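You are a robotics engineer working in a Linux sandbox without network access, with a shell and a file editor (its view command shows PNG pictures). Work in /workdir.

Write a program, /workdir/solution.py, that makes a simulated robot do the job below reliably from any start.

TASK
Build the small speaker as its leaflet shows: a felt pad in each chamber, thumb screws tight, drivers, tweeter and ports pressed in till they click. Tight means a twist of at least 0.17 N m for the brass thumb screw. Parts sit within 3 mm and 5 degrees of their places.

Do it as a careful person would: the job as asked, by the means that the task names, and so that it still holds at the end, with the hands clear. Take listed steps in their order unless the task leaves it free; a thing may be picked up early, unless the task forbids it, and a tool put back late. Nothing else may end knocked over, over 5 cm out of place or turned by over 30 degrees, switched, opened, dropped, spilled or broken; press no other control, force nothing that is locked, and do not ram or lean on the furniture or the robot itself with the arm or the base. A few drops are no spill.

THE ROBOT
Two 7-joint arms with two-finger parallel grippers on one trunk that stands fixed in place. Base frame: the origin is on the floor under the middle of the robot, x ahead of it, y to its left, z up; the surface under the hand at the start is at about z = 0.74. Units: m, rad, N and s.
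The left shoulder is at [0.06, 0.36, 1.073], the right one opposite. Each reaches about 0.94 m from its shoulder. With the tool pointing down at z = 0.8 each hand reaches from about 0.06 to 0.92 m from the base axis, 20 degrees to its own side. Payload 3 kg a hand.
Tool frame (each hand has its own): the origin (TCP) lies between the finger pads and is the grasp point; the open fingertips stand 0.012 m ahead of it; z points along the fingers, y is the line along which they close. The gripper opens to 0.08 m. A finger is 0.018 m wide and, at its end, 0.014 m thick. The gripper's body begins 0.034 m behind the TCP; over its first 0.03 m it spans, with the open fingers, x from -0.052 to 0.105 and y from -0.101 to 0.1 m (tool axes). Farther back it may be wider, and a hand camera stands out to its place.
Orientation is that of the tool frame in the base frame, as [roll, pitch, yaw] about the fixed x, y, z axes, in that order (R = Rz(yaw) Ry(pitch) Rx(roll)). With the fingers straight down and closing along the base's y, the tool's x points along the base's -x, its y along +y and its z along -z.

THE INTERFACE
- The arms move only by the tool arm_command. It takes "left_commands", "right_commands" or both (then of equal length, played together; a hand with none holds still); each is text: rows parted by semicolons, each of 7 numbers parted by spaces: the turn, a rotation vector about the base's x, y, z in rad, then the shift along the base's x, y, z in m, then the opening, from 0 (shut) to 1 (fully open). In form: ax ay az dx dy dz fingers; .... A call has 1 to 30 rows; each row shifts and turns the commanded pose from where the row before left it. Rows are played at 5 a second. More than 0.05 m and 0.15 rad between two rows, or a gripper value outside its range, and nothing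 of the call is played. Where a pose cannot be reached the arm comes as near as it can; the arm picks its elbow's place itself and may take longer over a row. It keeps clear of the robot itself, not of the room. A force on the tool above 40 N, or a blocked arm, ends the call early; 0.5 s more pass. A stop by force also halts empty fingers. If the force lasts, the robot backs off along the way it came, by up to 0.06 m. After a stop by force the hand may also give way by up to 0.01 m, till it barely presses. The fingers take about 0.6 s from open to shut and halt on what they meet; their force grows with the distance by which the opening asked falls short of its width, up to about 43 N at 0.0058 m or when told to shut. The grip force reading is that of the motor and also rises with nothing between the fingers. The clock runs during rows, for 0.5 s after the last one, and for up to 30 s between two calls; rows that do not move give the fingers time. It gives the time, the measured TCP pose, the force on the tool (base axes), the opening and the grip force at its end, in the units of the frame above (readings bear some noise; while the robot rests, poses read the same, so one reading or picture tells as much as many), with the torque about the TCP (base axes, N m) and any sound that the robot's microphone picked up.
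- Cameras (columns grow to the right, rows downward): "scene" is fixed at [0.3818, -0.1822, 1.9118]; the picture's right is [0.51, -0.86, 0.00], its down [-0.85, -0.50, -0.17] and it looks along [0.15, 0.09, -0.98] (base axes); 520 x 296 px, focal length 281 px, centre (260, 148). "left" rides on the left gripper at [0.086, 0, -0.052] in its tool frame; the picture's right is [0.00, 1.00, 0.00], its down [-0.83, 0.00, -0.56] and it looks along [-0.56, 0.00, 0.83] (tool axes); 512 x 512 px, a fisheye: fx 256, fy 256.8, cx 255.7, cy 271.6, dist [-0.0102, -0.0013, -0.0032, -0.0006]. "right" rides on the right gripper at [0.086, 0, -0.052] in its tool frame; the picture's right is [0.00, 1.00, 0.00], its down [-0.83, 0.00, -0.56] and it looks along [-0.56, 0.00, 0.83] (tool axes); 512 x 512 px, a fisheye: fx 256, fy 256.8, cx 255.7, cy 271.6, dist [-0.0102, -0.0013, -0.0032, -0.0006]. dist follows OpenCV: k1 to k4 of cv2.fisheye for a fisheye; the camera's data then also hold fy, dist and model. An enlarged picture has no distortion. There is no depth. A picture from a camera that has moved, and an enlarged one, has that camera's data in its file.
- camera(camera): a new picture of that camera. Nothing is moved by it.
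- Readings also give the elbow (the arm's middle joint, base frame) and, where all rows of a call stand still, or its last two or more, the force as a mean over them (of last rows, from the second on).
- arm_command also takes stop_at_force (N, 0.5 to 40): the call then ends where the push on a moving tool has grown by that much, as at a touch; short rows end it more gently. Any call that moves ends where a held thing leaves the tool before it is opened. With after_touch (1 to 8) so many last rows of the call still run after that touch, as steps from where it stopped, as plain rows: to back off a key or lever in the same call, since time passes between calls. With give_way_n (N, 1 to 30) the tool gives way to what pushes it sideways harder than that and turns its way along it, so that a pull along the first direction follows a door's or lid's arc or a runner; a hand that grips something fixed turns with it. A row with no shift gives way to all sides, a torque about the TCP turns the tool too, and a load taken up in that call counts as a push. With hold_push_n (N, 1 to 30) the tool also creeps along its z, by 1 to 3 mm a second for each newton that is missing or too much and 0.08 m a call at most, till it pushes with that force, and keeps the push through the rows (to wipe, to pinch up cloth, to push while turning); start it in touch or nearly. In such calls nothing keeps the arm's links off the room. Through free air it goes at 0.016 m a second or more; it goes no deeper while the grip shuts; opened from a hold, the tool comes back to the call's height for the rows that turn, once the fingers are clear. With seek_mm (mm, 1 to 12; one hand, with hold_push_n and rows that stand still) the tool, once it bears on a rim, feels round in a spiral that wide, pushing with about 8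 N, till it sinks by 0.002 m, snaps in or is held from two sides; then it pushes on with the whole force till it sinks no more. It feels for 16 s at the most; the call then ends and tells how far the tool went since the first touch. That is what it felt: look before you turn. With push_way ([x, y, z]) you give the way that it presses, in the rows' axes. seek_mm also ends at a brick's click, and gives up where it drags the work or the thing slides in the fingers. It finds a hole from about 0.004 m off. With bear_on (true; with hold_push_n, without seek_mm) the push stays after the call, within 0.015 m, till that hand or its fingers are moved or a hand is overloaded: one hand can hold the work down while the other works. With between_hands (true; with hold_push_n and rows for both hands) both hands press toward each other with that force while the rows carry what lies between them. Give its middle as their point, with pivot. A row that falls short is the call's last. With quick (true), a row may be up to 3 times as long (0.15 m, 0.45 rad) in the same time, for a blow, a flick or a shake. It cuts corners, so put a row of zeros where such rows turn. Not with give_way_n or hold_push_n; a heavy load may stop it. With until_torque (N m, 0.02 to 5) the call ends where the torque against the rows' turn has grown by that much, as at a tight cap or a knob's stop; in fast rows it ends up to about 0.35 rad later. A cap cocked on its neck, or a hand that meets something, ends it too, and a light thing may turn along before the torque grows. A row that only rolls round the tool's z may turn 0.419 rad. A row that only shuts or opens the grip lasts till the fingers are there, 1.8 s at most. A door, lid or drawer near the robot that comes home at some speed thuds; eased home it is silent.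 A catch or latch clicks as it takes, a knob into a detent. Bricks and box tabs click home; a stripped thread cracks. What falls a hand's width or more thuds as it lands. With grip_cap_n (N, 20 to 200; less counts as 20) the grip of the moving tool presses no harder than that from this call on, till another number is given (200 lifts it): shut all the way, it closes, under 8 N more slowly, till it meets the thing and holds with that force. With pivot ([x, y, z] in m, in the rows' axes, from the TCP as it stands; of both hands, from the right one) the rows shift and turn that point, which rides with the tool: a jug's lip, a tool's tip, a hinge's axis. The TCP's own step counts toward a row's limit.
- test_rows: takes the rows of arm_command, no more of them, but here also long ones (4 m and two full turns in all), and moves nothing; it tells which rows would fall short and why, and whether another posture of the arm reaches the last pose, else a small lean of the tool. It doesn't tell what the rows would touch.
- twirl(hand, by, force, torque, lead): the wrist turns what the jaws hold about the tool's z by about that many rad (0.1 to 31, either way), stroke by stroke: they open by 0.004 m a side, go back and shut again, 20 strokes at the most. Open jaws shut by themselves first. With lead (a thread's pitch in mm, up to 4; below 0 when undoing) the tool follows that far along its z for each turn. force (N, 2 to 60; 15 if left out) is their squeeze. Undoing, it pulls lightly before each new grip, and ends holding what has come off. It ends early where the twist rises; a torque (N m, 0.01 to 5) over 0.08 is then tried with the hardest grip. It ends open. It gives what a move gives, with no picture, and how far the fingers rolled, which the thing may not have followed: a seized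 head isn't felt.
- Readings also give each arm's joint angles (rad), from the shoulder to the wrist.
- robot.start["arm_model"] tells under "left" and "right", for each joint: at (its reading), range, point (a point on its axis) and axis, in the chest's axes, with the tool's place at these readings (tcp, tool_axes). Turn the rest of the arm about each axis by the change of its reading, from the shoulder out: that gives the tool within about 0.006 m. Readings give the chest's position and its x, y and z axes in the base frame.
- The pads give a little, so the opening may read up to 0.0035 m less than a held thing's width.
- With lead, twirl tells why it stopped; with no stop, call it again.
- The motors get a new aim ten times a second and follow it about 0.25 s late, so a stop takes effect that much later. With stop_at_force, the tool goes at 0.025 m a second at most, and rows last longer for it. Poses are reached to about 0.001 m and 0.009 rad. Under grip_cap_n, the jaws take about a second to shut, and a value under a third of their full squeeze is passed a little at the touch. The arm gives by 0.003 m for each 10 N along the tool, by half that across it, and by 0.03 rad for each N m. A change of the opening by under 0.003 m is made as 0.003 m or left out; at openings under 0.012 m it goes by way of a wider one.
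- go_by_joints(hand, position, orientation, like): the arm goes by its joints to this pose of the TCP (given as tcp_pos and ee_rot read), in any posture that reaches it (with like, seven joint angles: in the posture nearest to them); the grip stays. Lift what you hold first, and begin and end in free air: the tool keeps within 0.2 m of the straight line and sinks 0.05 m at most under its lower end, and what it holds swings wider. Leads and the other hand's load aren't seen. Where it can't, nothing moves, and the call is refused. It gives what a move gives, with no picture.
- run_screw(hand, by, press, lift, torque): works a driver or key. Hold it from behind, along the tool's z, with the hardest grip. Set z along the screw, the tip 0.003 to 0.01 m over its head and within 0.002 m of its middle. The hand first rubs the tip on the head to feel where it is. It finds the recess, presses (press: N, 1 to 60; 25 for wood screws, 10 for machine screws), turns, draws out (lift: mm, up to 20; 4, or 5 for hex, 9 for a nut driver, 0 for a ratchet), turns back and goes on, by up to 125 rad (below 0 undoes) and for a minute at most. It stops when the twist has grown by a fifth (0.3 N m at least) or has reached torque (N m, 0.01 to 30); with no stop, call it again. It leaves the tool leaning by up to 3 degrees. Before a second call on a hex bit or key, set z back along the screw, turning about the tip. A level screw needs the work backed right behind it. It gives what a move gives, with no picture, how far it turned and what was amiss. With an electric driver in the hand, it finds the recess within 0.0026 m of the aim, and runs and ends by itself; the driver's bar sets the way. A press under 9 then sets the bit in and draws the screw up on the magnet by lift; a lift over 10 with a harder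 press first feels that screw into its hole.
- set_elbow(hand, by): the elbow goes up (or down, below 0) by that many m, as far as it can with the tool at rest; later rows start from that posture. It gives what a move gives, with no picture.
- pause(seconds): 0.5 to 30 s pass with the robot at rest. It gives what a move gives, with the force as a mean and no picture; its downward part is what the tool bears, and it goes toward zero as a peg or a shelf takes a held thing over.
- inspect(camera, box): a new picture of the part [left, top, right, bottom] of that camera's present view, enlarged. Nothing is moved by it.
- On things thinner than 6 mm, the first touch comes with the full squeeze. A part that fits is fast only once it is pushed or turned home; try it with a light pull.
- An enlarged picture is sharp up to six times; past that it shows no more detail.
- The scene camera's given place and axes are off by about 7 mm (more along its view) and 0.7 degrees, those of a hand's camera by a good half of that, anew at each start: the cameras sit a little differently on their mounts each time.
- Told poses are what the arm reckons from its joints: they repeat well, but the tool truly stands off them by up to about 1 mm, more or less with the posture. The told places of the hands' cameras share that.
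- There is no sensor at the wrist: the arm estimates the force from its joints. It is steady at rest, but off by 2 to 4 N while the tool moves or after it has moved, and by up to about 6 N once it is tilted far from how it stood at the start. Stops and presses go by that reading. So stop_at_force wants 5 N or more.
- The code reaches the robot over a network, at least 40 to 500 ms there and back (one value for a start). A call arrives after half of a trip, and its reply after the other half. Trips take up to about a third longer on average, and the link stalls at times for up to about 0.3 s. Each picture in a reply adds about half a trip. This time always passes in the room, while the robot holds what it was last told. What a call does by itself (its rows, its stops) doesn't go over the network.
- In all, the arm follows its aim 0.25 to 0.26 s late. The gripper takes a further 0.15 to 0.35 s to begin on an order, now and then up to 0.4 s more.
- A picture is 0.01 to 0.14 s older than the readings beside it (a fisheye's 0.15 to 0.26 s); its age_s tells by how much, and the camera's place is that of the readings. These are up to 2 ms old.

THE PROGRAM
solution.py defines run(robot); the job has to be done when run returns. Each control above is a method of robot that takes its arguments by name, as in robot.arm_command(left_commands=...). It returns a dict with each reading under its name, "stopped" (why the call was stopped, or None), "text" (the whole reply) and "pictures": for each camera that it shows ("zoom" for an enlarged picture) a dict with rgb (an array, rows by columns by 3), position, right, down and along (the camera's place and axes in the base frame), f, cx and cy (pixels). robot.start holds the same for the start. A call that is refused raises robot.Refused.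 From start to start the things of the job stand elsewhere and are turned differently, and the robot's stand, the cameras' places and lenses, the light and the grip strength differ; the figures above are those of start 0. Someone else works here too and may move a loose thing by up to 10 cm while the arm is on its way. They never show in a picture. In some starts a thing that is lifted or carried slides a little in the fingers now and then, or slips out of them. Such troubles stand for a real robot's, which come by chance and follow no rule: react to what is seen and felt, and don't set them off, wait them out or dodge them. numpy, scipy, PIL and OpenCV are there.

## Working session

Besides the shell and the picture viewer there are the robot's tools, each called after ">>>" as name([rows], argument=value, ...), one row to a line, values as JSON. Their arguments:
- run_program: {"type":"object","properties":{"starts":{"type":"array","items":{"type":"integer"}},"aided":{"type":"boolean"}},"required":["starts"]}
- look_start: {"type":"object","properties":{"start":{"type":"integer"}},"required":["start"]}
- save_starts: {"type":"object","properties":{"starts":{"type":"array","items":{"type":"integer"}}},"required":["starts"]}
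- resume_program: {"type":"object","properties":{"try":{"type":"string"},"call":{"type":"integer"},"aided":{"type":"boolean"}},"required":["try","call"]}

Start 0 reads:
time_s: 0.0
left_tcp_pos: [0.6491, 0.1577, 1.1071]
left_ee_rot: [3.142, 0.0, 3.142]
left_ft_force: [0.0, 0.0, 0.0]
left_wrist_torque: [0.0, 0.0, 0.0]
left_opening: 0.08
left_gripper_force: 0.0
left_joint angles: [0.257, 0.206, 0.08, 1.707, -0.017, 1.229, 0.342]
left_elbow: [0.1991, 0.3169, 1.3649]
right_tcp_pos: [0.5383, -0.4306, 1.0586]
right_ee_rot: [-3.14, 0.0, -3.14]
right_ft_force: [0.0, 0.0, 0.0]
right_wrist_torque: [0.0, 0.0, 0.0]
right_opening: 0.08
right_gripper_force: 0.0
right_joint angles: [-0.152, -0.176, 0.005, 2.304, 0.0, 1.014, -0.148]
right_elbow: [0.0862, -0.363, 1.3989]
chest position: [-0.0, -0.0, 1.0731]
chest axes: [[1.0, 0.0004, 0.0], [-0.0004, 1.0, 0.0], [0.0, 0.0, 1.0]]
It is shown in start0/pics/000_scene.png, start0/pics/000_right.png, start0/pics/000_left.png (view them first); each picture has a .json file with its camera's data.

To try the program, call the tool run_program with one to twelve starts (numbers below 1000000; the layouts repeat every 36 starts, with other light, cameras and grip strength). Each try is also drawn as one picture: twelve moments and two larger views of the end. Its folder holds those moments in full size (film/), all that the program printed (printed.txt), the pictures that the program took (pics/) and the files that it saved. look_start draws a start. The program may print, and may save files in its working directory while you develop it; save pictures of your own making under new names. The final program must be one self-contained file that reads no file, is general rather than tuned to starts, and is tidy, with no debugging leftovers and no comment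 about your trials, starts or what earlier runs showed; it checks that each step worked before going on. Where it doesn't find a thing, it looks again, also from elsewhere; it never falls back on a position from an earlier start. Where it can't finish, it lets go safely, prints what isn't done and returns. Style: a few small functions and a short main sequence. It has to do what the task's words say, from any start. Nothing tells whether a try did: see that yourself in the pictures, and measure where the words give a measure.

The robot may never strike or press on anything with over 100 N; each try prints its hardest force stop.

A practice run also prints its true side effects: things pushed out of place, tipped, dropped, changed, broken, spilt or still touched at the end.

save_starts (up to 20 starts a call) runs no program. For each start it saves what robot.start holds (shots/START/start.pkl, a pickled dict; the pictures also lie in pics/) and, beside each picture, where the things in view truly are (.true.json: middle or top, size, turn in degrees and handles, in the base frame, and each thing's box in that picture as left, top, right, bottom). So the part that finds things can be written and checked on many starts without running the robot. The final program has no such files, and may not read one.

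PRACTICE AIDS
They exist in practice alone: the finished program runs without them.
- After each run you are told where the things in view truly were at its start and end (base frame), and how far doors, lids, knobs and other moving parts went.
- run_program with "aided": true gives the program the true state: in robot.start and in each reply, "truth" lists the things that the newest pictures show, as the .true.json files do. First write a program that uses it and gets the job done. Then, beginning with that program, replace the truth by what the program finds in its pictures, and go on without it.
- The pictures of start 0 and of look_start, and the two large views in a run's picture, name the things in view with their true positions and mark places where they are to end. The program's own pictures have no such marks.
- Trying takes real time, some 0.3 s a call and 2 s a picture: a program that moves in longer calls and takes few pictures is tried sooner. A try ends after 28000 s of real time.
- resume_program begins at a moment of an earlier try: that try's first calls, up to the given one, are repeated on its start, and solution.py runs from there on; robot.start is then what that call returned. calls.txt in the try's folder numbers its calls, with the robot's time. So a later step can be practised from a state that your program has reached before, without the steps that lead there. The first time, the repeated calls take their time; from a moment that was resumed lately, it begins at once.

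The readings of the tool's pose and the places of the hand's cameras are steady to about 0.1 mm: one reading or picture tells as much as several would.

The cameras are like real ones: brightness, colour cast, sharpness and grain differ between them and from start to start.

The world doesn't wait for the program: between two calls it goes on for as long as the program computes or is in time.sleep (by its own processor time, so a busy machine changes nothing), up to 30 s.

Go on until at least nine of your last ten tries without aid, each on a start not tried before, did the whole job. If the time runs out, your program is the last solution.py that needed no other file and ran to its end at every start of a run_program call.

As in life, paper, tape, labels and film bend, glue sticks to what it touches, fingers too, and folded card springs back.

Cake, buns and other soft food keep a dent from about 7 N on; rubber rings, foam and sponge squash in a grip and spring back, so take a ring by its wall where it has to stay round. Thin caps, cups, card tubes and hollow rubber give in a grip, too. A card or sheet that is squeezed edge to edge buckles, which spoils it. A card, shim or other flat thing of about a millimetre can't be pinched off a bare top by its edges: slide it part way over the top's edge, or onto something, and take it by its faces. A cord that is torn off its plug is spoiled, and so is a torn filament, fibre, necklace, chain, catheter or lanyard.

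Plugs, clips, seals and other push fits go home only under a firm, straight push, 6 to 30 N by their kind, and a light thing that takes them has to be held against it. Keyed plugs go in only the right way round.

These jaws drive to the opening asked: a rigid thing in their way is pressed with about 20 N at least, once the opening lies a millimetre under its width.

```bash
cd /workdir; ls -laR . | head -50; cat start0/pics/*.json; nproc; free -g; python3 -c "import cv2, scipy, numpy; print(cv2.__version__, scipy.__version__, numpy.__version__)"
```

```text
.:
total 16
drwxr-xr-x  4 agent agent 4096 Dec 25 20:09 .
drwxr-xr-x 22 root  root  4096 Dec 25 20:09 ..
drwxr-xr-x  2 agent agent 4096 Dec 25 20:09 pics
drwxr-xr-x  3 agent agent 4096 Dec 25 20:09 start0

./pics:
total 8
drwxr-xr-x 2 agent agent 4096 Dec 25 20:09 .
drwxr-xr-x 4 agent agent 4096 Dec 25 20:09 ..

./start0:
total 12
drwxr-xr-x 3 agent agent 4096 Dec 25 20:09 .
drwxr-xr-x 4 agent agent 4096 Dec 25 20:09 ..
drwxr-xr-x 2 agent agent 4096 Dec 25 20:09 pics

./start0/pics:
total 1112
drwxr-xr-x 2 agent agent   4096 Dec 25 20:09 .
drwxr-xr-x 3 agent agent   4096 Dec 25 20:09 ..
-rw-r--r-- 1 agent agent    274 Jan  1  1970 000_left.json
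-rw-r--r-- 1 agent agent 354498 Jan  1  1970 000_left.png
-rw-r--r-- 1 agent agent    272 Jan  1  1970 000_right.json
-rw-r--r-- 1 agent agent 443545 Jan  1  1970 000_right.png
-rw-r--r-- 1 agent agent    199 Jan  1  1970 000_scene.json
-rw-r--r-- 1 agent agent 312722 Jan  1  1970 000_scene.png
{"position": [0.5641, 0.1583, 1.159], "right": [0.0015, 1.0, 0.0004], "down": [0.8264, -0.0015, 0.5631], "along": [0.5631, -0.0005, -0.8264], "f": 256.0, "cx": 255.7, "cy": 271.6, "fy": 256.8, "dist": [-0.0102, -0.0013, -0.0032, -0.0006], "model": "fisheye", "age_s": 0.218}{"position": [0.4523, -0.4308, 1.1103], "right": [-0.001, 1.0, -0.0007], "down": [0.8263, 0.0012, 0.5632], "along": [0.5632, 0.0, -0.8264], "f": 256.0, "cx": 255.7, "cy": 271.6, "fy": 256.8, "dist": [-0.0102, -0.0013, -0.0032, -0.0006], "model": "fisheye", "age_s": 0.209}{"position": [0.3818, -0.1822, 1.9118], "right": [0.5055, -0.8628, 0.0], "down": [-0.8497, -0.4978, -0.1739], "along": [0.1501, 0.0879, -0.9848], "f": 281.1, "cx": 260.0, "cy": 148.0, "age_s": 0.024}2
               total        used        free      shared  buff/cache   available
Mem:               3           0           3           0           0           3
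Swap:              0           0           0
4.12.0 1.16.1 2.3.5
```

View /workdir/start0/pics/000_scene.png

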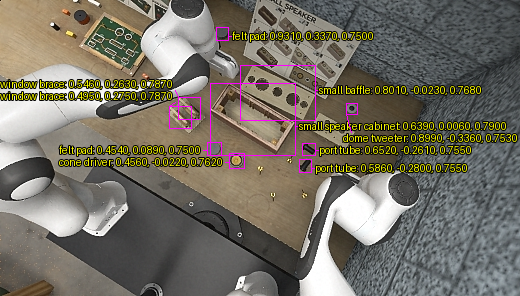

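View /workdir/start0/pics/000_right.png

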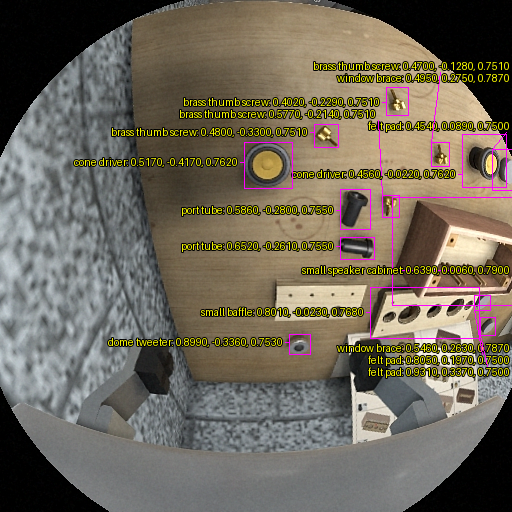

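View /workdir/start0/pics/000_left.png

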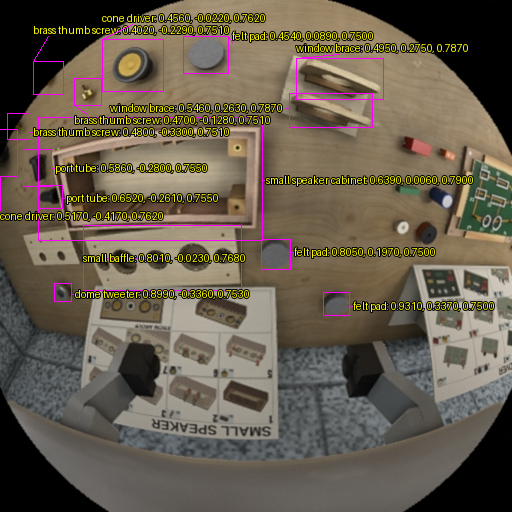

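>>> save_starts(starts=[0,1,2,3,4,5,6,7,8,9,10,11,12,13,14,15,16,17])

```text
shots/0: start.pkl, pics/000_scene.true.json, pics/000_right.true.json, pics/000_left.true.json
shots/1: start.pkl, pics/000_scene.true.json, pics/000_right.true.json, pics/000_left.true.json
shots/2: start.pkl, pics/000_scene.true.json, pics/000_right.true.json, pics/000_left.true.json
shots/3: start.pkl, pics/000_scene.true.json, pics/000_right.true.json, pics/000_left.true.json
shots/4: start.pkl, pics/000_scene.true.json, pics/000_right.true.json, pics/000_left.true.json
shots/5: start.pkl, pics/000_scene.true.json, pics/000_right.true.json, pics/000_left.true.json
shots/6: start.pkl, pics/000_scene.true.json, pics/000_right.true.json, pics/000_left.true.json
shots/7: start.pkl, pics/000_scene.true.json, pics/000_right.true.json, pics/000_left.true.json
shots/8: start.pkl, pics/000_scene.true.json, pics/000_right.true.json, pics/000_left.true.json
shots/9: start.pkl, pics/000_scene.true.json, pics/000_right.true.json, pics/000_left.true.json
shots/10: start.pkl, pics/000_scene.true.json, pics/000_right.true.json, pics/000_left.true.json
shots/11: start.pkl, pics/000_scene.true.json, pics/000_right.true.json, pics/000_left.true.json
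shots/12: start.pkl, pics/000_scene.true.json, pics/000_right.true.json, pics/000_left.true.json
shots/13: start.pkl, pics/000_scene.true.json, pics/000_right.true.json, pics/000_left.true.json
shots/14: start.pkl, pics/000_scene.true.json, pics/000_right.true.json, pics/000_left.true.json
shots/15: start.pkl, pics/000_scene.true.json, pics/000_right.true.json, pics/000_left.true.json
shots/16: start.pkl, pics/000_scene.true.json, pics/000_right.true.json, pics/000_left.true.json
shots/17: start.pkl, pics/000_scene.true.json, pics/000_right.true.json, pics/000_left.true.json
```

```bash
cd /workdir; ls -R shots | head -30; cat shots/0/pics/*left*.true.json
```

```text
shots:
0
1
10
11
12
13
14
15
16
17
2
3
4
5
6
7
8
9

shots/0:
pics
start.pkl

shots/0/pics:
000_left.json
000_left.png
000_left.true.json
000_right.json
000_right.png
{"time_s": 0.0, "things": [{"name": "small speaker cabinet", "centre": [0.639, 0.006, 0.79], "size": [0.32, 0.14, 0.1], "yaw": -92.0, "tilt": 0, "foot_top_z": [0.74, 0.84], "box": [38, 117, 262, 240]}, {"name": "window brace", "centre": [0.495, 0.275, 0.787], "size": [0.103, 0.009, 0.076], "yaw": -103.0, "tilt": 0, "foot_top_z": [0.749, 0.825], "box": [296, 58, 383, 99]}, {"name": "window brace", "centre": [0.546, 0.263, 0.787], "size": [0.103, 0.009, 0.076], "yaw": -103.0, "tilt": 0, "foot_top_z": [0.749, 0.825], "box": [289, 93, 372, 127]}, {"name": "felt pad", "centre": [0.454, 0.089, 0.75], "size": [0.054, 0.054, 0.02], "yaw": -33.0, "tilt": 0, "foot_top_z": [0.74, 0.76], "box": [183, 36, 228, 73]}, {"name": "felt pad", "centre": [0.805, 0.197, 0.75], "size": [0.054, 0.054, 0.02], "yaw": -65.0, "tilt": 0, "foot_top_z": [0.74, 0.76], "box": [261, 239, 290, 269]}, {"name": "felt pad", "centre": [0.931, 0.337, 0.75], "size": [0.054, 0.054, 0.02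], "yaw": 17.0, "tilt": 0, "foot_top_z": [0.74, 0.76], "box": [323, 292, 349, 315]}, {"name": "small baffle", "centre": [0.801, -0.023, 0.768], "size": [0.304, 0.124, 0.012], "yaw": -87.0, "tilt": 0, "foot_top_z": [0.762, 0.774], "box": [83, 225, 241, 290]}, {"name": "brass thumb screw", "centre": [0.47, -0.128, 0.751], "size": [0.022, 0.022, 0.032], "yaw": -155.0, "tilt": 90, "foot_top_z": [0.74, 0.762], "box": [74, 78, 101, 105]}, {"name": "brass thumb screw", "centre": [0.577, -0.214, 0.751], "size": [0.022, 0.022, 0.032], "yaw": 0.0, "tilt": 90, "foot_top_z": [0.74, 0.762]}, {"name": "brass thumb screw", "centre": [0.402, -0.229, 0.751], "size": [0.022, 0.022, 0.032], "yaw": -150.0, "tilt": 90, "foot_top_z": [0.74, 0.762], "box": [33, 61, 63, 94]}, {"name": "brass thumb screw", "centre": [0.48, -0.33, 0.751], "size": [0.022, 0.022, 0.032], "yaw": 53.0, "tilt": 90, "foot_top_z": [0.74, 0.762], "box": [7, 113, 29, 139]}, {"name": "cone driver", "centre": [0.456, -0.022, 0.762], "size": [0.06, 0.06, 0.045], "yaw": 108.0, "tilt": 0, "foot_top_z": [0.74, 0.785], "box": [102, 39, 163, 91]}, {"name": "cone driver", "centre": [0.517, -0.417, 0.762], "size": [0.06, 0.06, 0.045], "yaw": 178.0, "tilt": 0, "foot_top_z": [0.74, 0.785], "box": [-16, 129, 17, 176]}, {"name": "dome tweeter", "centre": [0.899, -0.336, 0.753], "size": [0.046, 0.046, 0.027], "yaw": 17.0, "tilt": 0, "foot_top_z": [0.74, 0.767], "box": [54, 283, 71, 301]}, {"name": "port tube", "centre": [0.586, -0.28, 0.755], "size": [0.034, 0.034, 0.051], "yaw": -9.0, "tilt": 83, "foot_top_z": [0.735, 0.775], "box": [23, 149, 51, 186]}, {"name": "port tube", "centre": [0.652, -0.261, 0.755], "size": [0.034, 0.034, 0.051], "yaw": -165.0, "tilt": 83, "foot_top_z": [0.73, 0.78], "box": [38, 185, 62, 208]}]}
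```

```bash
cd /workdir; cat > summ.py <<'E'
import json,glob,sys
def things(s):
    out={}
    for f in glob.glob(f'shots/{s}/pics/*.true.json'):
        for t in json.load(open(f))['things']:
            out[(t['name'],tuple(t['centre']))]=t
    return sorted(out.values(),key=lambda t:t['name'])
if __name__=='__main__':
  for s in sys.argv[1:]:
    print('start',s)
    for t in things(s): print('  ',t['name'],t['centre'],t['size'],t['yaw'],t['tilt'], {k:v for k,v in t.items() if k not in('name','centre','size','yaw','tilt','box','foot_top_z')} or '')
E
python3 summ.py 1 2 3; python3 -c "
import pickle
d=pickle.load(open('shots/0/start.pkl','rb'))
for k,v in d.items():
    if k!='pictures': print(k,v)
print({k:{a:(b if a!='rgb' else b.shape) for a,b in v.items()} for k,v in d['pictures'].items()})
"
python3 -c "
from PIL import Image
W=Image.new('RGB',(520*3,296*6))
for s in range(18):
    W.paste(Image.open(f'shots/{s}/pics/000_scene.png').resize((520,296)),(520*(s%3),296*(s//3)))
W.save('m.png')
"
```

```text
start 1
   brass thumb screw [0.748, -0.105, 0.751] [0.022, 0.022, 0.032] 123.0 90 
   brass thumb screw [0.439, -0.343, 0.751] [0.022, 0.022, 0.032] -126.0 90 
   brass thumb screw [0.658, -0.139, 0.751] [0.022, 0.022, 0.032] -169.0 90 
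   brass thumb screw [0.657, -0.051, 0.751] [0.022, 0.022, 0.032] -39.0 90 
   cone driver [0.468, -0.085, 0.762] [0.06, 0.06, 0.045] 80.0 0 
   cone driver [0.578, -0.165, 0.762] [0.06, 0.06, 0.045] -33.0 0 
   dome tweeter [0.776, -0.441, 0.753] [0.046, 0.046, 0.027] -174.0 0 
   felt pad [0.759, 0.305, 0.75] [0.054, 0.054, 0.02] -159.0 0 
   felt pad [0.853, 0.384, 0.75] [0.054, 0.054, 0.02] -62.0 0 
   felt pad [0.866, 0.266, 0.75] [0.054, 0.054, 0.02] -42.0 0 
   port tube [0.877, -0.416, 0.755] [0.034, 0.034, 0.051] -70.0 83 
   port tube [0.544, -0.303, 0.755] [0.034, 0.034, 0.051] 97.0 83 
   small baffle [0.848, 0.047, 0.768] [0.304, 0.124, 0.012] -88.0 0 
   small speaker cabinet [0.553, 0.112, 0.79] [0.32, 0.14, 0.1] -162.0 0 
   window brace [0.606, 0.349, 0.787] [0.103, 0.009, 0.076] -97.0 0 
   window brace [0.657, 0.343, 0.787] [0.103, 0.009, 0.076] -97.0 0 
start 2
   brass thumb screw [0.54, -0.135, 0.751] [0.022, 0.022, 0.032] 96.0 90 
   brass thumb screw [0.543, -0.303, 0.751] [0.022, 0.022, 0.032] -6.0 90 
   brass thumb screw [0.732, -0.402, 0.751] [0.022, 0.022, 0.032] 70.0 90 
   brass thumb screw [0.601, -0.402, 0.751] [0.022, 0.022, 0.032] 133.0 90 
   cone driver [0.416, -0.174, 0.762] [0.06, 0.06, 0.045] -165.0 0 
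   cone driver [0.45, -0.326, 0.762] [0.06, 0.06, 0.045] -110.0 0 
   dome tweeter [0.608, -0.253, 0.753] [0.046, 0.046, 0.027] 39.0 0 
   felt pad [0.655, 0.337, 0.75] [0.054, 0.054, 0.02] -59.0 0 
   felt pad [0.748, 0.347, 0.75] [0.054, 0.054, 0.02] -146.0 0 
   felt pad [0.767, 0.251, 0.75] [0.054, 0.054, 0.02] -90.0 0 
   port tube [0.831, -0.243, 0.755] [0.034, 0.034, 0.051] 4.0 83 
   port tube [0.506, -0.248, 0.755] [0.034, 0.034, 0.051] -167.0 83 
   small baffle [0.705, 0.047, 0.768] [0.304, 0.124, 0.012] -85.0 0 
   small speaker cabinet [0.439, 0.057, 0.79] [0.32, 0.14, 0.1] 161.0 0 
   window brace [0.511, 0.323, 0.787] [0.103, 0.009, 0.076] -80.0 0 
   window brace [0.563, 0.332, 0.787] [0.103, 0.009, 0.076] -80.0 0 
start 3
   brass thumb screw [0.56, -0.052, 0.751] [0.022, 0.022, 0.032] 157.0 90 
   brass thumb screw [0.407, -0.019, 0.751] [0.022, 0.022, 0.032] -68.0 90 
   brass thumb screw [0.619, -0.094, 0.751] [0.022, 0.022, 0.032] 104.0 90 
   brass thumb screw [0.795, -0.16, 0.751] [0.022, 0.022, 0.032] -167.0 90 
   cone driver [0.41, -0.144, 0.762] [0.06, 0.06, 0.045] 72.0 0 
   cone driver [0.469, -0.401, 0.762] [0.06, 0.06, 0.045] -87.0 0 
   dome tweeter [0.568, -0.314, 0.753] [0.046, 0.046, 0.027] 51.0 0 
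   felt pad [0.7, 0.407, 0.75] [0.054, 0.054, 0.02] -94.0 0 
   felt pad [0.735, 0.249, 0.75] [0.054, 0.054, 0.02] 15.0 0 
   felt pad [0.802, 0.343, 0.75] [0.054, 0.054, 0.02] 17.0 0 
   port tube [0.642, -0.017, 0.755] [0.034, 0.034, 0.051] -22.0 83 
   port tube [0.862, -0.214, 0.755] [0.034, 0.034, 0.051] 3.0 83 
   small baffle [0.754, 0.03, 0.768] [0.304, 0.124, 0.012] -89.0 0 
   small speaker cabinet [0.507, 0.142, 0.79] [0.32, 0.14, 0.1] 2.0 0 
   window brace [0.496, 0.369, 0.787] [0.103, 0.009, 0.076] -118.0 0 
   window brace [0.542, 0.345, 0.787] [0.103, 0.009, 0.076] -118.0 0 
stopped None
text time_s: 0.0
left_tcp_pos: [0.6491, 0.1577, 1.1071]
left_ee_rot: [3.142, 0.0, 3.142]
left_ft_force: [0.0, 0.0, 0.0]
left_wrist_torque: [0.0, 0.0, 0.0]
left_opening: 0.08
left_gripper_force: 0.0
left_joint angles: [0.257, 0.206, 0.08, 1.707, -0.017, 1.229, 0.342]
left_elbow: [0.1991, 0.3169, 1.3649]
right_tcp_pos: [0.5383, -0.4306, 1.0586]
right_ee_rot: [-3.14, 0.0, -3.14]
right_ft_force: [0.0, 0.0, 0.0]
right_wrist_torque: [0.0, 0.0, 0.0]
right_opening: 0.08
right_gripper_force: 0.0
right_joint angles: [-0.152, -0.176, 0.005, 2.304, 0.0, 1.014, -0.148]
right_elbow: [0.0862, -0.363, 1.3989]
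chest position: [-0.0, -0.0, 1.0731]
chest axes: [[1.0, 0.0004, 0.0], [-0.0004, 1.0, 0.0], [0.0, 0.0, 1.0]]
time_s 0.0
left_tcp_pos [0.6491, 0.1577, 1.1071]
left_ee_rot [3.142, 0.0, 3.142]
left_ft_force [0.0, 0.0, 0.0]
left_wrist_torque [0.0, 0.0, 0.0]
left_opening 0.08
left_gripper_force 0.0
left_joint angles [0.257, 0.206, 0.08, 1.707, -0.017, 1.229, 0.342]
left_elbow [0.1991, 0.3169, 1.3649]
right_tcp_pos [0.5383, -0.4306, 1.0586]
right_ee_rot [-3.14, 0.0, -3.14]
right_ft_force [0.0, 0.0, 0.0]
right_wrist_torque [0.0, 0.0, 0.0]
right_opening 0.08
right_gripper_force 0.0
right_joint angles [-0.152, -0.176, 0.005, 2.304, 0.0, 1.014, -0.148]
right_elbow [0.0862, -0.363, 1.3989]
chest position [-0.0, -0.0, 1.0731]
chest axes [[1.0, 0.0004, 0.0], [-0.0004, 1.0, 0.0], [0.0, 0.0, 1.0]]
arm_model {'left': {'at': [0.25709, 0.20665, 0.08116, 1.70711, -0.0178, 1.22854, 0.34226], 'range': [[-2.86234, 2.86234], [-1.72788, 1.72788], [-2.86234, 2.86234], [0.10472, 3.03687], [-2.86234, 2.86234], [-0.57596, 3.12414], [-3.64774, 2.07694]], 'point': [[0.06, 0.36, 0.0], [0.06, 0.36, 0.0], [0.1227, 0.3435, 0.3093], [0.1988, 0.3166, 0.2924], [0.5661, 0.1872, 0.2412], [0.5661, 0.1872, 0.2412], [0.649, 0.1577, 0.1342]], 'axis': [[0.0, 0.0, -1.0], [0.2543, 0.9671, 0.0], [-0.1984, 0.0522, -0.9787], [0.3301, 0.9438, -0.0166], [-0.8873, 0.3163, 0.3356], [0.3358, 0.9419, 0.0002], [-0.0001, -0.0002, 1.0]], 'slides': [False, False, False, False, False, False, False], 'tcp': [0.649, 0.1577, 0.0342], 'tool_axes': [[-1.0, 0.0003, -0.0001], [0.0003, 1.0, 0.0002], [0.0001, 0.0002, -1.0]]}, 'right': {'at': [-0.15202, -0.17593, 0.00489, 2.30401, -0.00035, 1.01334, -0.14888], 'range': [[-2.86234, 2.86234], [-1.72788, 1.72788], [-2.86234, 2.86234], [0.10472, 3.03687], [-2.86234, 2.86234], [-0.57596, 3.12414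], [-3.64774, 2.07694]], 'point': [[0.06, -0.36, 0.0], [0.06, -0.36, 0.0], [0.0053, -0.3516, 0.3111], [0.0857, -0.3635, 0.3256], [0.4512, -0.4178, 0.1925], [0.4512, -0.4178, 0.1925], [0.5383, -0.4308, 0.0856]], 'axis': [[0.0, 0.0, 1.0], [0.1514, 0.9885, 0.0], [-0.1731, 0.0265, 0.9846], [0.1466, 0.9892, -0.0009], [0.8395, -0.1249, -0.5288], [0.1465, 0.9892, -0.0011], [0.0001, -0.0011, -1.0]], 'slides': [False, False, False, False, False, False, False], 'tcp': [0.5383, -0.4309, -0.0144], 'tool_axes': [[-1.0, -0.0019, -0.0001], [-0.0019, 1.0, -0.0011], [0.0001, -0.0011, -1.0]]}}
{'scene': {'position': array([ 0.3818, -0.1822,  1.9118]), 'right': array([ 0.5055, -0.8628,  0.    ]), 'down': array([-0.8497, -0.4978, -0.1739]), 'along': array([ 0.1501,  0.0879, -0.9848]), 'f': 281.1, 'cx': 260.0, 'cy': 148.0, 'age_s': 0.024, 'rgb': (296, 520, 3)}, 'right': {'position': array([ 0.4523, -0.4308,  1.1103]), 'right': array([-1.e-03,  1.e+00, -7.e-04]), 'down': array([0.8263, 0.0012, 0.5632]), 'along': array([ 0.5632,  0.    , -0.8264]), 'f': 256.0, 'cx': 255.7, 'cy': 271.6, 'fy': 256.8, 'dist': array([-0.0102, -0.0013, -0.0032, -0.0006]), 'model': 'fisheye', 'age_s': 0.209, 'rgb': (512, 512, 3)}, 'left': {'position': array([0.5641, 0.1583, 1.159 ]), 'right': array([1.5e-03, 1.0e+00, 4.0e-04]), 'down': array([ 0.8264, -0.0015,  0.5631]), 'along': array([ 5.631e-01, -5.000e-04, -8.264e-01]), 'f': 256.0, 'cx': 255.7, 'cy': 271.6, 'fy': 256.8, 'dist': array([-0.0102, -0.0013, -0.0032, -0.0006]), 'model': 'fisheye', 'age_s': 0.218, 'rgb': (512, 512, 3)}}
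```

View /workdir/m.png

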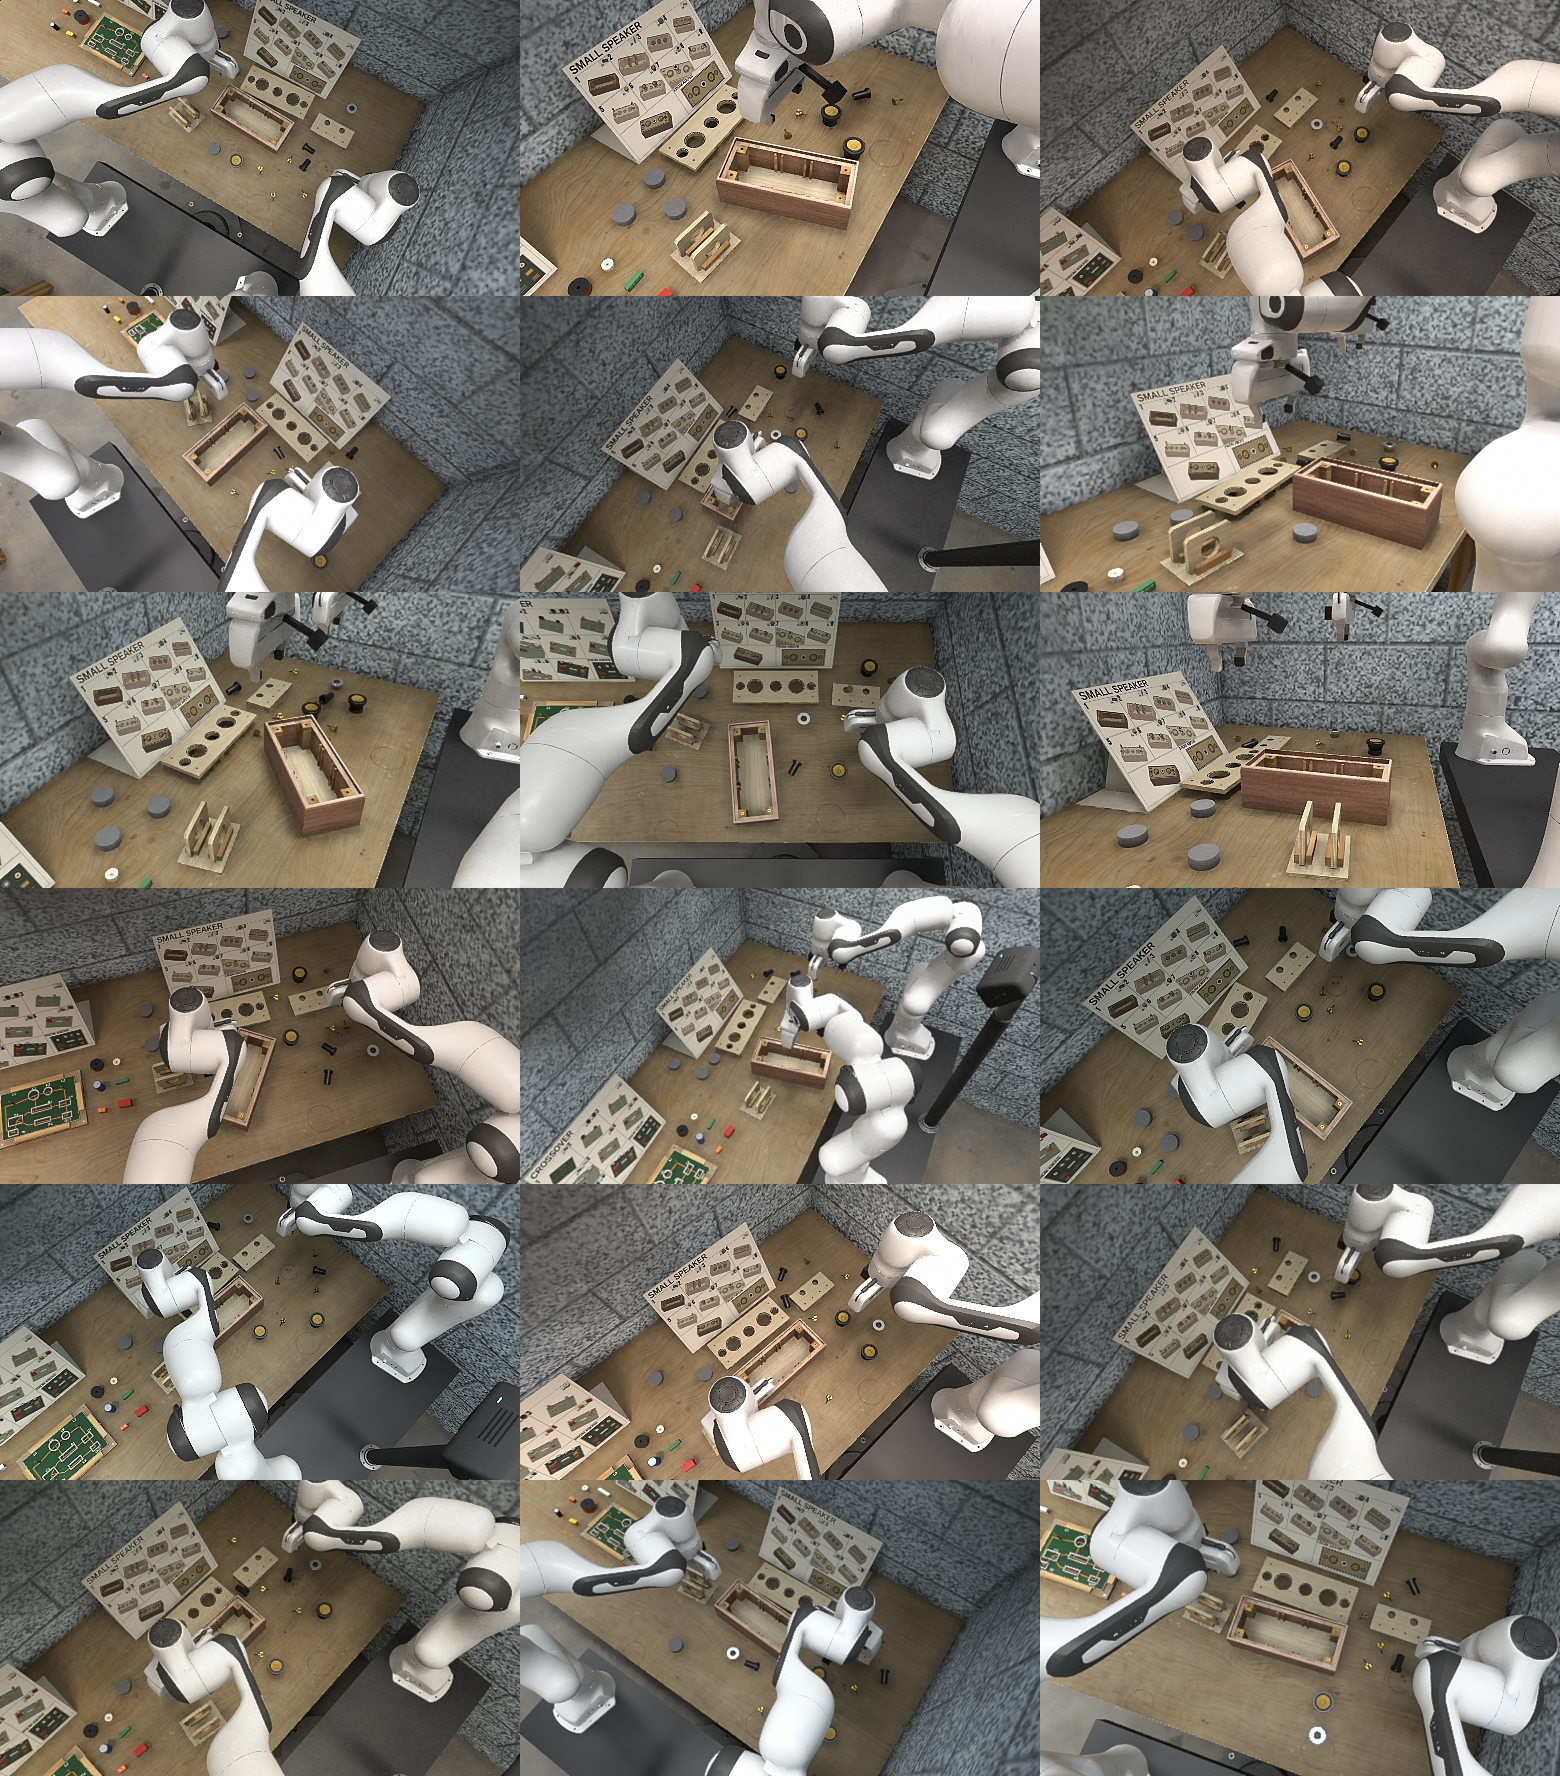

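```bash
cd /workdir; cat > summ2.py <<'E'
from summ import things
import collections, numpy as np
by=collections.defaultdict(list)
for s in range(18):
    T=things(s)
    c=collections.Counter(t['name'] for t in T)
    cab=[t for t in T if 'cabinet' in t['name']][0]; b=[t for t in T if 'baffle' in t['name']][0]
    br=[t for t in T if 'brace' in t['name']]
    print(s,dict(c).values(),'cab',cab['centre'][:2],cab['yaw'],'baf',b['centre'][:2],b['yaw'],'br',br[0]['centre'][:2],br[0]['yaw'], [t['tilt'] for t in T if t['name'] in('port tube','brass thumb screw','dome tweeter','cone driver')])
    for t in T: by[t['name']].append(t['centre'])
for k,v in by.items(): print(k,np.min(v,0),np.max(v,0))
E
python3 summ2.py
cat > solution.py <<'E'
import numpy as np
from PIL import Image
def run(robot):
    def save(r,n):
        for k,p in r['pictures'].items():
            Image.fromarray(p['rgb']).save(f'{n}_{k}.png'); print(n,k,{a:(b if a!='rgb' else b.shape) for a,b in p.items()})
    r=robot.go_by_joints(hand='left',position=[0.75,0.0,1.05],orientation=[3.1416,0.0,3.1416])
    print(r['text'])
    r=robot.camera(camera='left'); save(r,'a'); print(r['text'])
    r=robot.go_by_joints(hand='left',position=[0.78,0.0,1.0],orientation=[3.1416,0.3,3.1416])
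    print(r['text'])
    r=robot.camera(camera='left'); save(r,'b')
    r=robot.inspect(camera='left',box=[128,128,384,384]); save(r,'c'); print(r['text'])
    r=robot.inspect(camera='scene',box=[240,0,365,100]); save(r,'d'); print(r['text'])
    r=robot.arm_command(left_commands='0 0 0 0 0 0.02 1'); print(r['text']); print(r.keys()); save(r,'e')
E
```

```text
0 dict_values([4, 2, 1, 3, 2, 1, 1, 2]) cab [0.639, 0.006] -92.0 baf [0.801, -0.023] -87.0 br [0.495, 0.275] -103.0 [90, 90, 90, 90, 0, 0, 0, 83, 83]
1 dict_values([4, 2, 1, 3, 2, 1, 1, 2]) cab [0.553, 0.112] -162.0 baf [0.848, 0.047] -88.0 br [0.606, 0.349] -97.0 [90, 90, 90, 90, 0, 0, 0, 83, 83]
2 dict_values([4, 2, 1, 3, 2, 1, 1, 2]) cab [0.439, 0.057] 161.0 baf [0.705, 0.047] -85.0 br [0.511, 0.323] -80.0 [90, 90, 90, 90, 0, 0, 0, 83, 83]
3 dict_values([4, 2, 1, 3, 2, 1, 1, 2]) cab [0.507, 0.142] 2.0 baf [0.754, 0.03] -89.0 br [0.496, 0.369] -118.0 [90, 90, 90, 90, 0, 0, 0, 83, 83]
4 dict_values([4, 2, 1, 3, 2, 1, 1, 2]) cab [0.596, 0.073] -89.0 baf [0.75, 0.04] -90.0 br [0.502, 0.322] -86.0 [90, 90, 90, 90, 0, 0, 0, 83, 83]
5 dict_values([4, 2, 1, 3, 2, 1, 1, 2]) cab [0.429, 0.011] 4.0 baf [0.728, 0.076] -84.0 br [0.577, 0.366] -96.0 [90, 90, 90, 90, 0, 0, 0, 83, 83]
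6 dict_values([4, 2, 1, 3, 2, 1, 1, 2]) cab [0.449, 0.057] 134.0 baf [0.75, 0.04] -90.0 br [0.535, 0.327] -77.0 [90, 90, 90, 90, 0, 0, 0, 83, 83]
7 dict_values([4, 2, 1, 3, 2, 1, 1, 2]) cab [0.434, 0.112] -174.0 baf [0.75, 0.04] -90.0 br [0.565, 0.359] -112.0 [90, 2, 90, 90, 0, 0, 0, 83, 83]
8 dict_values([4, 2, 1, 3, 2, 1, 1, 2]) cab [0.49, 0.104] -2.0 baf [0.747, 0.0] -95.0 br [0.415, 0.315] -85.0 [90, 90, 90, 90, 0, 0, 0, 83, 83]
9 dict_values([4, 2, 1, 3, 2, 1, 1, 2]) cab [0.541, 0.081] -35.0 baf [0.802, 0.069] -92.0 br [0.608, 0.315] -91.0 [90, 90, 90, 90, 0, 0, 0, 83, 83]
10 dict_values([4, 2, 1, 3, 2, 1, 1, 2]) cab [0.442, 0.009] -169.0 baf [0.741, -0.083] -86.0 br [0.466, 0.223] -93.0 [90, 90, 90, 90, 0, 0, 0, 83, 83]
11 dict_values([4, 2, 1, 3, 2, 1, 1, 2]) cab [0.442, 0.048] -179.0 baf [0.73, 0.04] -78.0 br [0.436, 0.236] -120.0 [90, 90, 90, 90, 0, 0, 0, 83, 83]
12 dict_values([4, 2, 1, 3, 2, 1, 1, 2]) cab [0.589, 0.039] -90.0 baf [0.749, -0.001] -86.0 br [0.539, 0.319] -89.0 [90, 90, 90, 90, 0, 0, 0, 83, 83]
13 dict_values([4, 2, 1, 3, 2, 1, 1, 2]) cab [0.58, -0.01] -90.0 baf [0.754, -0.009] -91.0 br [0.508, 0.287] -96.0 [90, 90, 90, 90, 0, 0, 0, 83, 83]
14 dict_values([4, 2, 1, 3, 2, 1, 1, 2]) cab [0.593, 0.066] -93.0 baf [0.75, 0.04] -90.0 br [0.54, 0.327] -105.0 [90, 90, 90, 90, 0, 0, 0, 83, 83]
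15 dict_values([4, 2, 1, 3, 2, 1, 1, 2]) cab [0.596, 0.055] -91.0 baf [0.75, 0.04] -90.0 br [0.421, 0.295] -101.0 [90, 90, 90, 90, 0, 0, 0, 83, 83]
16 dict_values([4, 2, 1, 3, 2, 1, 1, 2]) cab [0.594, 0.014] -93.0 baf [0.755, -0.003] -89.0 br [0.557, 0.307] -84.0 [90, 90, 90, 90, 0, 0, 0, 83, 83]
17 dict_values([4, 2, 1, 3, 2, 1, 1, 2]) cab [0.569, 0.047] -88.0 baf [0.728, 0.048] -91.0 br [0.545, 0.313] -95.0 [90, 90, 90, 90, 0, 0, 0, 83, 83]
brass thumb screw [ 0.321 -0.461  0.751] [ 0.891 -0.009  0.764]
cone driver [ 0.327 -0.454  0.762] [ 0.887 -0.017  0.762]
dome tweeter [ 0.332 -0.467  0.753] [0.899 0.031 0.753]
felt pad [0.35  0.002 0.75 ] [0.931 0.433 0.75 ]
port tube [ 0.446 -0.518  0.754] [ 0.938 -0.017  0.755]
small baffle [ 0.705 -0.083  0.768] [0.848 0.076 0.768]
small speaker cabinet [ 0.429 -0.01   0.79 ] [0.639 0.142 0.79 ]
window brace [0.415 0.211 0.787] [0.66  0.369 0.787]
```

>>> run_program(starts=[0], aided=true)

```text
start 0: the program ran to its end; ended at 6 s after 7 calls; force stops 0; side effects: none; picture: runs/002_start0/film.png
truly, at the start (base frame, m): small speaker cabinet middle [0.639, 0.006, 0.79], turned -92.0 degrees; window brace middle [0.495, 0.275, 0.787], turned -103.0 degrees; window brace middle [0.546, 0.263, 0.787], turned -103.0 degrees; felt pad middle [0.454, 0.089, 0.75], turned -33.0 degrees; felt pad middle [0.805, 0.197, 0.75], turned -65.0 degrees; felt pad middle [0.931, 0.337, 0.75], turned 17.0 degrees; small baffle middle [0.801, -0.023, 0.768], turned -87.0 degrees; brass thumb screw middle [0.47, -0.128, 0.751], turned -155.0 degrees; brass thumb screw middle [0.577, -0.214, 0.751], turned 0.0 degrees; brass thumb screw middle [0.402, -0.229, 0.751], turned -150.0 degrees; brass thumb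 screw middle [0.48, -0.33, 0.751], turned 53.0 degrees; cone driver middle [0.456, -0.022, 0.762], turned 108.0 degrees; cone driver middle [0.517, -0.417, 0.762], turned 178.0 degrees; dome tweeter middle [0.899, -0.336, 0.753], turned 17.0 degrees; port tube middle [0.586, -0.28, 0.755], turned -9.0 degrees; port tube middle [0.652, -0.261, 0.755], turned -165.0 degrees
truly, at the end (base frame, m): small speaker cabinet middle [0.639, 0.006, 0.79], turned -92.0 degrees; window brace middle [0.495, 0.275, 0.787], turned -103.0 degrees; window brace middle [0.546, 0.263, 0.787], turned -103.0 degrees; felt pad middle [0.454, 0.089, 0.75], turned -33.0 degrees; felt pad middle [0.805, 0.197, 0.75], turned -65.0 degrees; felt pad middle [0.931, 0.337, 0.75], turned 17.0 degrees; small baffle middle [0.801, -0.023, 0.768], turned -87.0 degrees; brass thumb screw middle [0.47, -0.128, 0.751], turned -155.0 degrees; brass thumb screw middle [0.577, -0.214, 0.751], turned 0.0 degrees; brass thumb screw middle [0.402, -0.229, 0.751], turned -150.0 degrees; brass thumb screw middle [0.48, -0.33, 0.751], turned 53.0 degrees; cone driver middle [0.456, -0.022, 0.762], turned 108.0 degrees; cone driver middle [0.517, -0.417, 0.762], turned 178.0 degrees; dome tweeter middle [0.899, -0.336, 0.753], turned 17.0 degrees; port tube middle [0.586, -0.28, 0.755], turned -9.0 degrees; port tube middle [0.652, -0.261, 0.755], turned -165.0 degrees
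07, -0.14, 0.0]
right_opening: 0.08
right_gripper_force: 0.0
right_joint angles: [-0.152, -0.176, 0.005, 2.304, 0.0, 1.014, -0.148]
right_elbow: [0.086, -0.3639, 1.399]
chest position: [-0.0001, -0.0, 1.0731]
chest axes: [[1.0, 0.0, 0.0], [0.0, 1.0, 0.0], [0.0, 0.0, 1.0]]
b left {'position': array([ 6.8350e-01, -3.0000e-04,  1.0232e+00]), 'right': array([-6.0e-04,  1.0e+00,  4.7e-03]), 'down': array([ 0.6234, -0.0033,  0.782 ]), 'along': array([ 0.782 ,  0.0034, -0.6233]), 'f': 256.0, 'cx': 255.7, 'cy': 271.6, 'fy': 256.8, 'dist': array([-0.0102, -0.0013, -0.0032, -0.0006]), 'model': 'fisheye', 'age_s': 0.207, 'rgb': (512, 512, 3)}
c zoom {'position': array([ 6.8350e-01, -3.0000e-04,  1.0233e+00]), 'right': array([-4.0e-04,  1.0e+00,  4.7e-03]), 'down': array([ 0.6231, -0.0035,  0.7821]), 'along': array([ 0.7822,  0.0032, -0.6231]), 'f': 407.9, 'cx': 255.1, 'cy': 293.0, 'age_s': 0.21, 'rgb': (512, 512, 3)}
1.59 times; it has an f, cx and cy of its own
d zoom {'position': array([ 0.3818, -0.1822,  1.9118]), 'right': array([ 0.5055, -0.8628,  0.    ]), 'down': array([-0.8497, -0.4978, -0.1739]), 'along': array([ 0.1501,  0.0879, -0.9848]), 'f': 832.1, 'cx': 134.2, 'cy': 438.1, 'age_s': 0.039, 'rgb': (296, 520, 3)}
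2.96 times; it has an f, cx and cy of its own
time_s: 5.8
left_tcp_pos: [0.7801, -0.0003, 1.0187]
left_ee_rot: [3.136, 0.299, 3.141]
left_ft_force: [0.7, 1.0, 0.1]
left_wrist_torque: [-0.07, 0.06, -0.16]
left_opening: 0.08
left_gripper_force: 0.1
left_joint angles: [0.55, 0.759, -0.093, 1.155, -0.098, 0.969, 0.536]
left_elbow: [0.3001, 0.2219, 1.2458]
right_tcp_pos: [0.5385, -0.4307, 1.0585]
right_ee_rot: [-3.14, 0.0, -3.14]
right_ft_force: [-0.5, -0.7, -0.8]
right_wrist_torque: [0.08, -0.14, -0.03]
right_opening: 0.08
right_gripper_force: 0.1
right_joint angles: [-0.152, -0.176, 0.005, 2.304, 0.0, 1.014, -0.148]
right_elbow: [0.086, -0.3639, 1.399]
left joints allow a turn about the tool's z of: [4.363, -1.745]
chest position: [0.0002, -0.0, 1.0731]
chest axes: [[1.0, 0.0, -0.0001], [0.0, 1.0, 0.0], [0.0001, 0.0, 1.0]]
dict_keys(['stopped', 'text', 'time_s', 'left_tcp_pos', 'left_ee_rot', 'left_ft_force', 'left_wrist_torque', 'left_opening', 'left_gripper_force', 'left_joint angles', 'left_elbow', 'right_tcp_pos', 'right_ee_rot', 'right_ft_force', 'right_wrist_torque', 'right_opening', 'right_gripper_force', 'right_joint angles', 'right_elbow', "left joints allow a turn about the tool's z of", 'chest position', 'chest axes', 'truth', 'pictures'])
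```

```bash
cd /workdir; ls -R runs/002_start0; cat runs/002_start0/calls.txt; head -60 runs/002_start0/printed.txt
```

```text
runs/002_start0:
a_left.png
b_left.png
c_zoom.png
calls.txt
d_zoom.png
film
film.png
pics
printed.txt
solution.py

runs/002_start0/film:
00_0s.png
01_0s.png
02_0s.png
03_6s.png
04_6s.png
05_6s.png
06_6s.png
07_6s.png
08_6s.png
09_6s.png
10_6s.png
11_6s.png

runs/002_start0/pics:
000_left.json
000_left.png
000_right.json
000_right.png
000_scene.json
000_scene.png
002_left.json
002_left.png
004_left.json
004_left.png
005_zoom.json
005_zoom.png
006_zoom.json
006_zoom.png
1 2.4 s go_by_joints
2 2.5 s camera
3 4.3 s go_by_joints
4 4.3 s camera
5 4.6 s inspect
6 4.9 s inspect
7 5.8 s arm_command
time_s: 2.4
left_tcp_pos: [0.7499, -0.0, 1.0501]
left_ee_rot: [3.14, -0.003, -3.14]
left_ft_force: [2.0, 1.9, 1.6]
left_wrist_torque: [-0.24, 0.27, 0.07]
left_opening: 0.08
left_gripper_force: 0.0
left_joint angles: [0.49, 0.937, -0.021, 0.682, 0.017, 1.525, 0.478]
left_elbow: [0.3289, 0.219, 1.1939]
right_tcp_pos: [0.5382, -0.4307, 1.0586]
right_ee_rot: [-3.14, 0.0, -3.14]
right_ft_force: [0.2, -0.3, -0.5]
right_wrist_torque: [0.0, -0.03, 0.03]
right_opening: 0.08
right_gripper_force: 0.1
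right_joint angles: [-0.152, -0.176, 0.005, 2.304, 0.0, 1.014, -0.148]
right_elbow: [0.086, -0.3639, 1.399]
chest position: [-0.0001, -0.0, 1.0731]
chest axes: [[1.0, -0.0001, 0.0001], [0.0001, 1.0, 0.0], [-0.0001, 0.0, 1.0]]
a left {'position': array([0.6652, 0.    , 1.1022]), 'right': array([-8.0e-04,  1.0e+00,  2.8e-03]), 'down': array([ 0.8284, -0.0009,  0.5602]), 'along': array([ 0.5602,  0.0028, -0.8283]), 'f': 256.0, 'cx': 255.7, 'cy': 271.6, 'fy': 256.8, 'dist': array([-0.0102, -0.0013, -0.0032, -0.0006]), 'model': 'fisheye', 'age_s': 0.207, 'rgb': (512, 512, 3)}
taken
time_s: 4.3
left_tcp_pos: [0.7796, -0.0003, 0.9994]
left_ee_rot: [3.136, 0.3, -3.14]
left_ft_force: [0.5, -1.3, 0.2]
left_wrist_torque: [0.14, 0.01, -0.01]
left_opening: 0.08
left_gripper_force: 0.2
left_joint angles: [0.552, 0.773, -0.094, 1.183, -0.098, 0.927, 0.543]
left_elbow: [0.302, 0.2201, 1.2419]
right_tcp_pos: [0.5383, -0.4306, 1.0586]
right_ee_rot: [-3.14, 0.0, -3.14]
right_ft_force: [-0.3, -0.7, -0.7]
right_wrist_torque: [0.07, -0.14, 0.0]
right_opening: 0.08
right_gripper_force: 0.0
right_joint angles: [-0.152, -0.176, 0.005, 2.304, 0.0, 1.014, -0.148]
right_elbow: [0.086, -0.3639, 1.399]
chest position: [-0.0001, -0.0, 1.0731]
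chest axes: [[1.0, 0.0, 0.0], [0.0, 1.0, 0.0], [0.0, 0.0, 1.0]]
b left {'position': array([ 6.8350e-01, -3.0000e-04,  1.0232e+00]), 'right': array([-6.0e-04,  1.0e+00,  4.7e-03]), 'down': array([ 0.6234, -0.0033,  0.782 ]), 'along': array([ 0.782 ,  0.0034, -0.6233]), 'f': 256.0, 'cx': 255.7, 'cy': 271.6, 'fy': 256.8, 'dist': array([-0.0102, -0.0013, -0.0032, -0.0006]), 'model': 'fisheye', 'age_s': 0.207, 'rgb': (512, 512, 3)}
c zoom {'position': array([ 6.8350e-01, -3.0000e-04,  1.0233e+00]), 'right': array([-4.0e-04,  1.0e+00,  4.7e-03]), 'down': array([ 0.6231, -0.0035,  0.7821]), 'along': array([ 0.7822,  0.0032, -0.6231]), 'f': 407.9, 'cx': 255.1, 'cy': 293.0, 'age_s': 0.21, 'rgb': (512, 512, 3)}
1.59 times; it has an f, cx and cy of its own
d zoom {'position': array([ 0.3818, -0.1822,  1.9118]), 'right': array([ 0.5055, -0.8628,  0.    ]), 'down': array([-0.8497, -0.4978, -0.1739]), 'along': array([ 0.1501,  0.0879, -0.9848]), 'f': 832.1, 'cx': 134.2, 'cy': 438.1, 'age_s': 0.039, 'rgb': (296, 520, 3)}
2.96 times; it has an f, cx and cy of its own
time_s: 5.8
left_tcp_pos: [0.7801, -0.0003, 1.0187]
left_ee_rot: [3.136, 0.299, 3.141]
left_ft_force: [0.7, 1.0, 0.1]
left_wrist_torque: [-0.07, 0.06, -0.16]
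left_opening: 0.08
left_gripper_force: 0.1
left_joint angles: [0.55, 0.759, -0.093, 1.155, -0.098, 0.969, 0.536]
left_elbow: [0.3001, 0.2219, 1.2458]
right_tcp_pos: [0.5385, -0.4307, 1.0585]
right_ee_rot: [-3.14, 0.0, -3.14]
right_ft_force: [-0.5, -0.7, -0.8]
right_wrist_torque: [0.08, -0.14, -0.03]
right_opening: 0.08
right_gripper_force: 0.1
```

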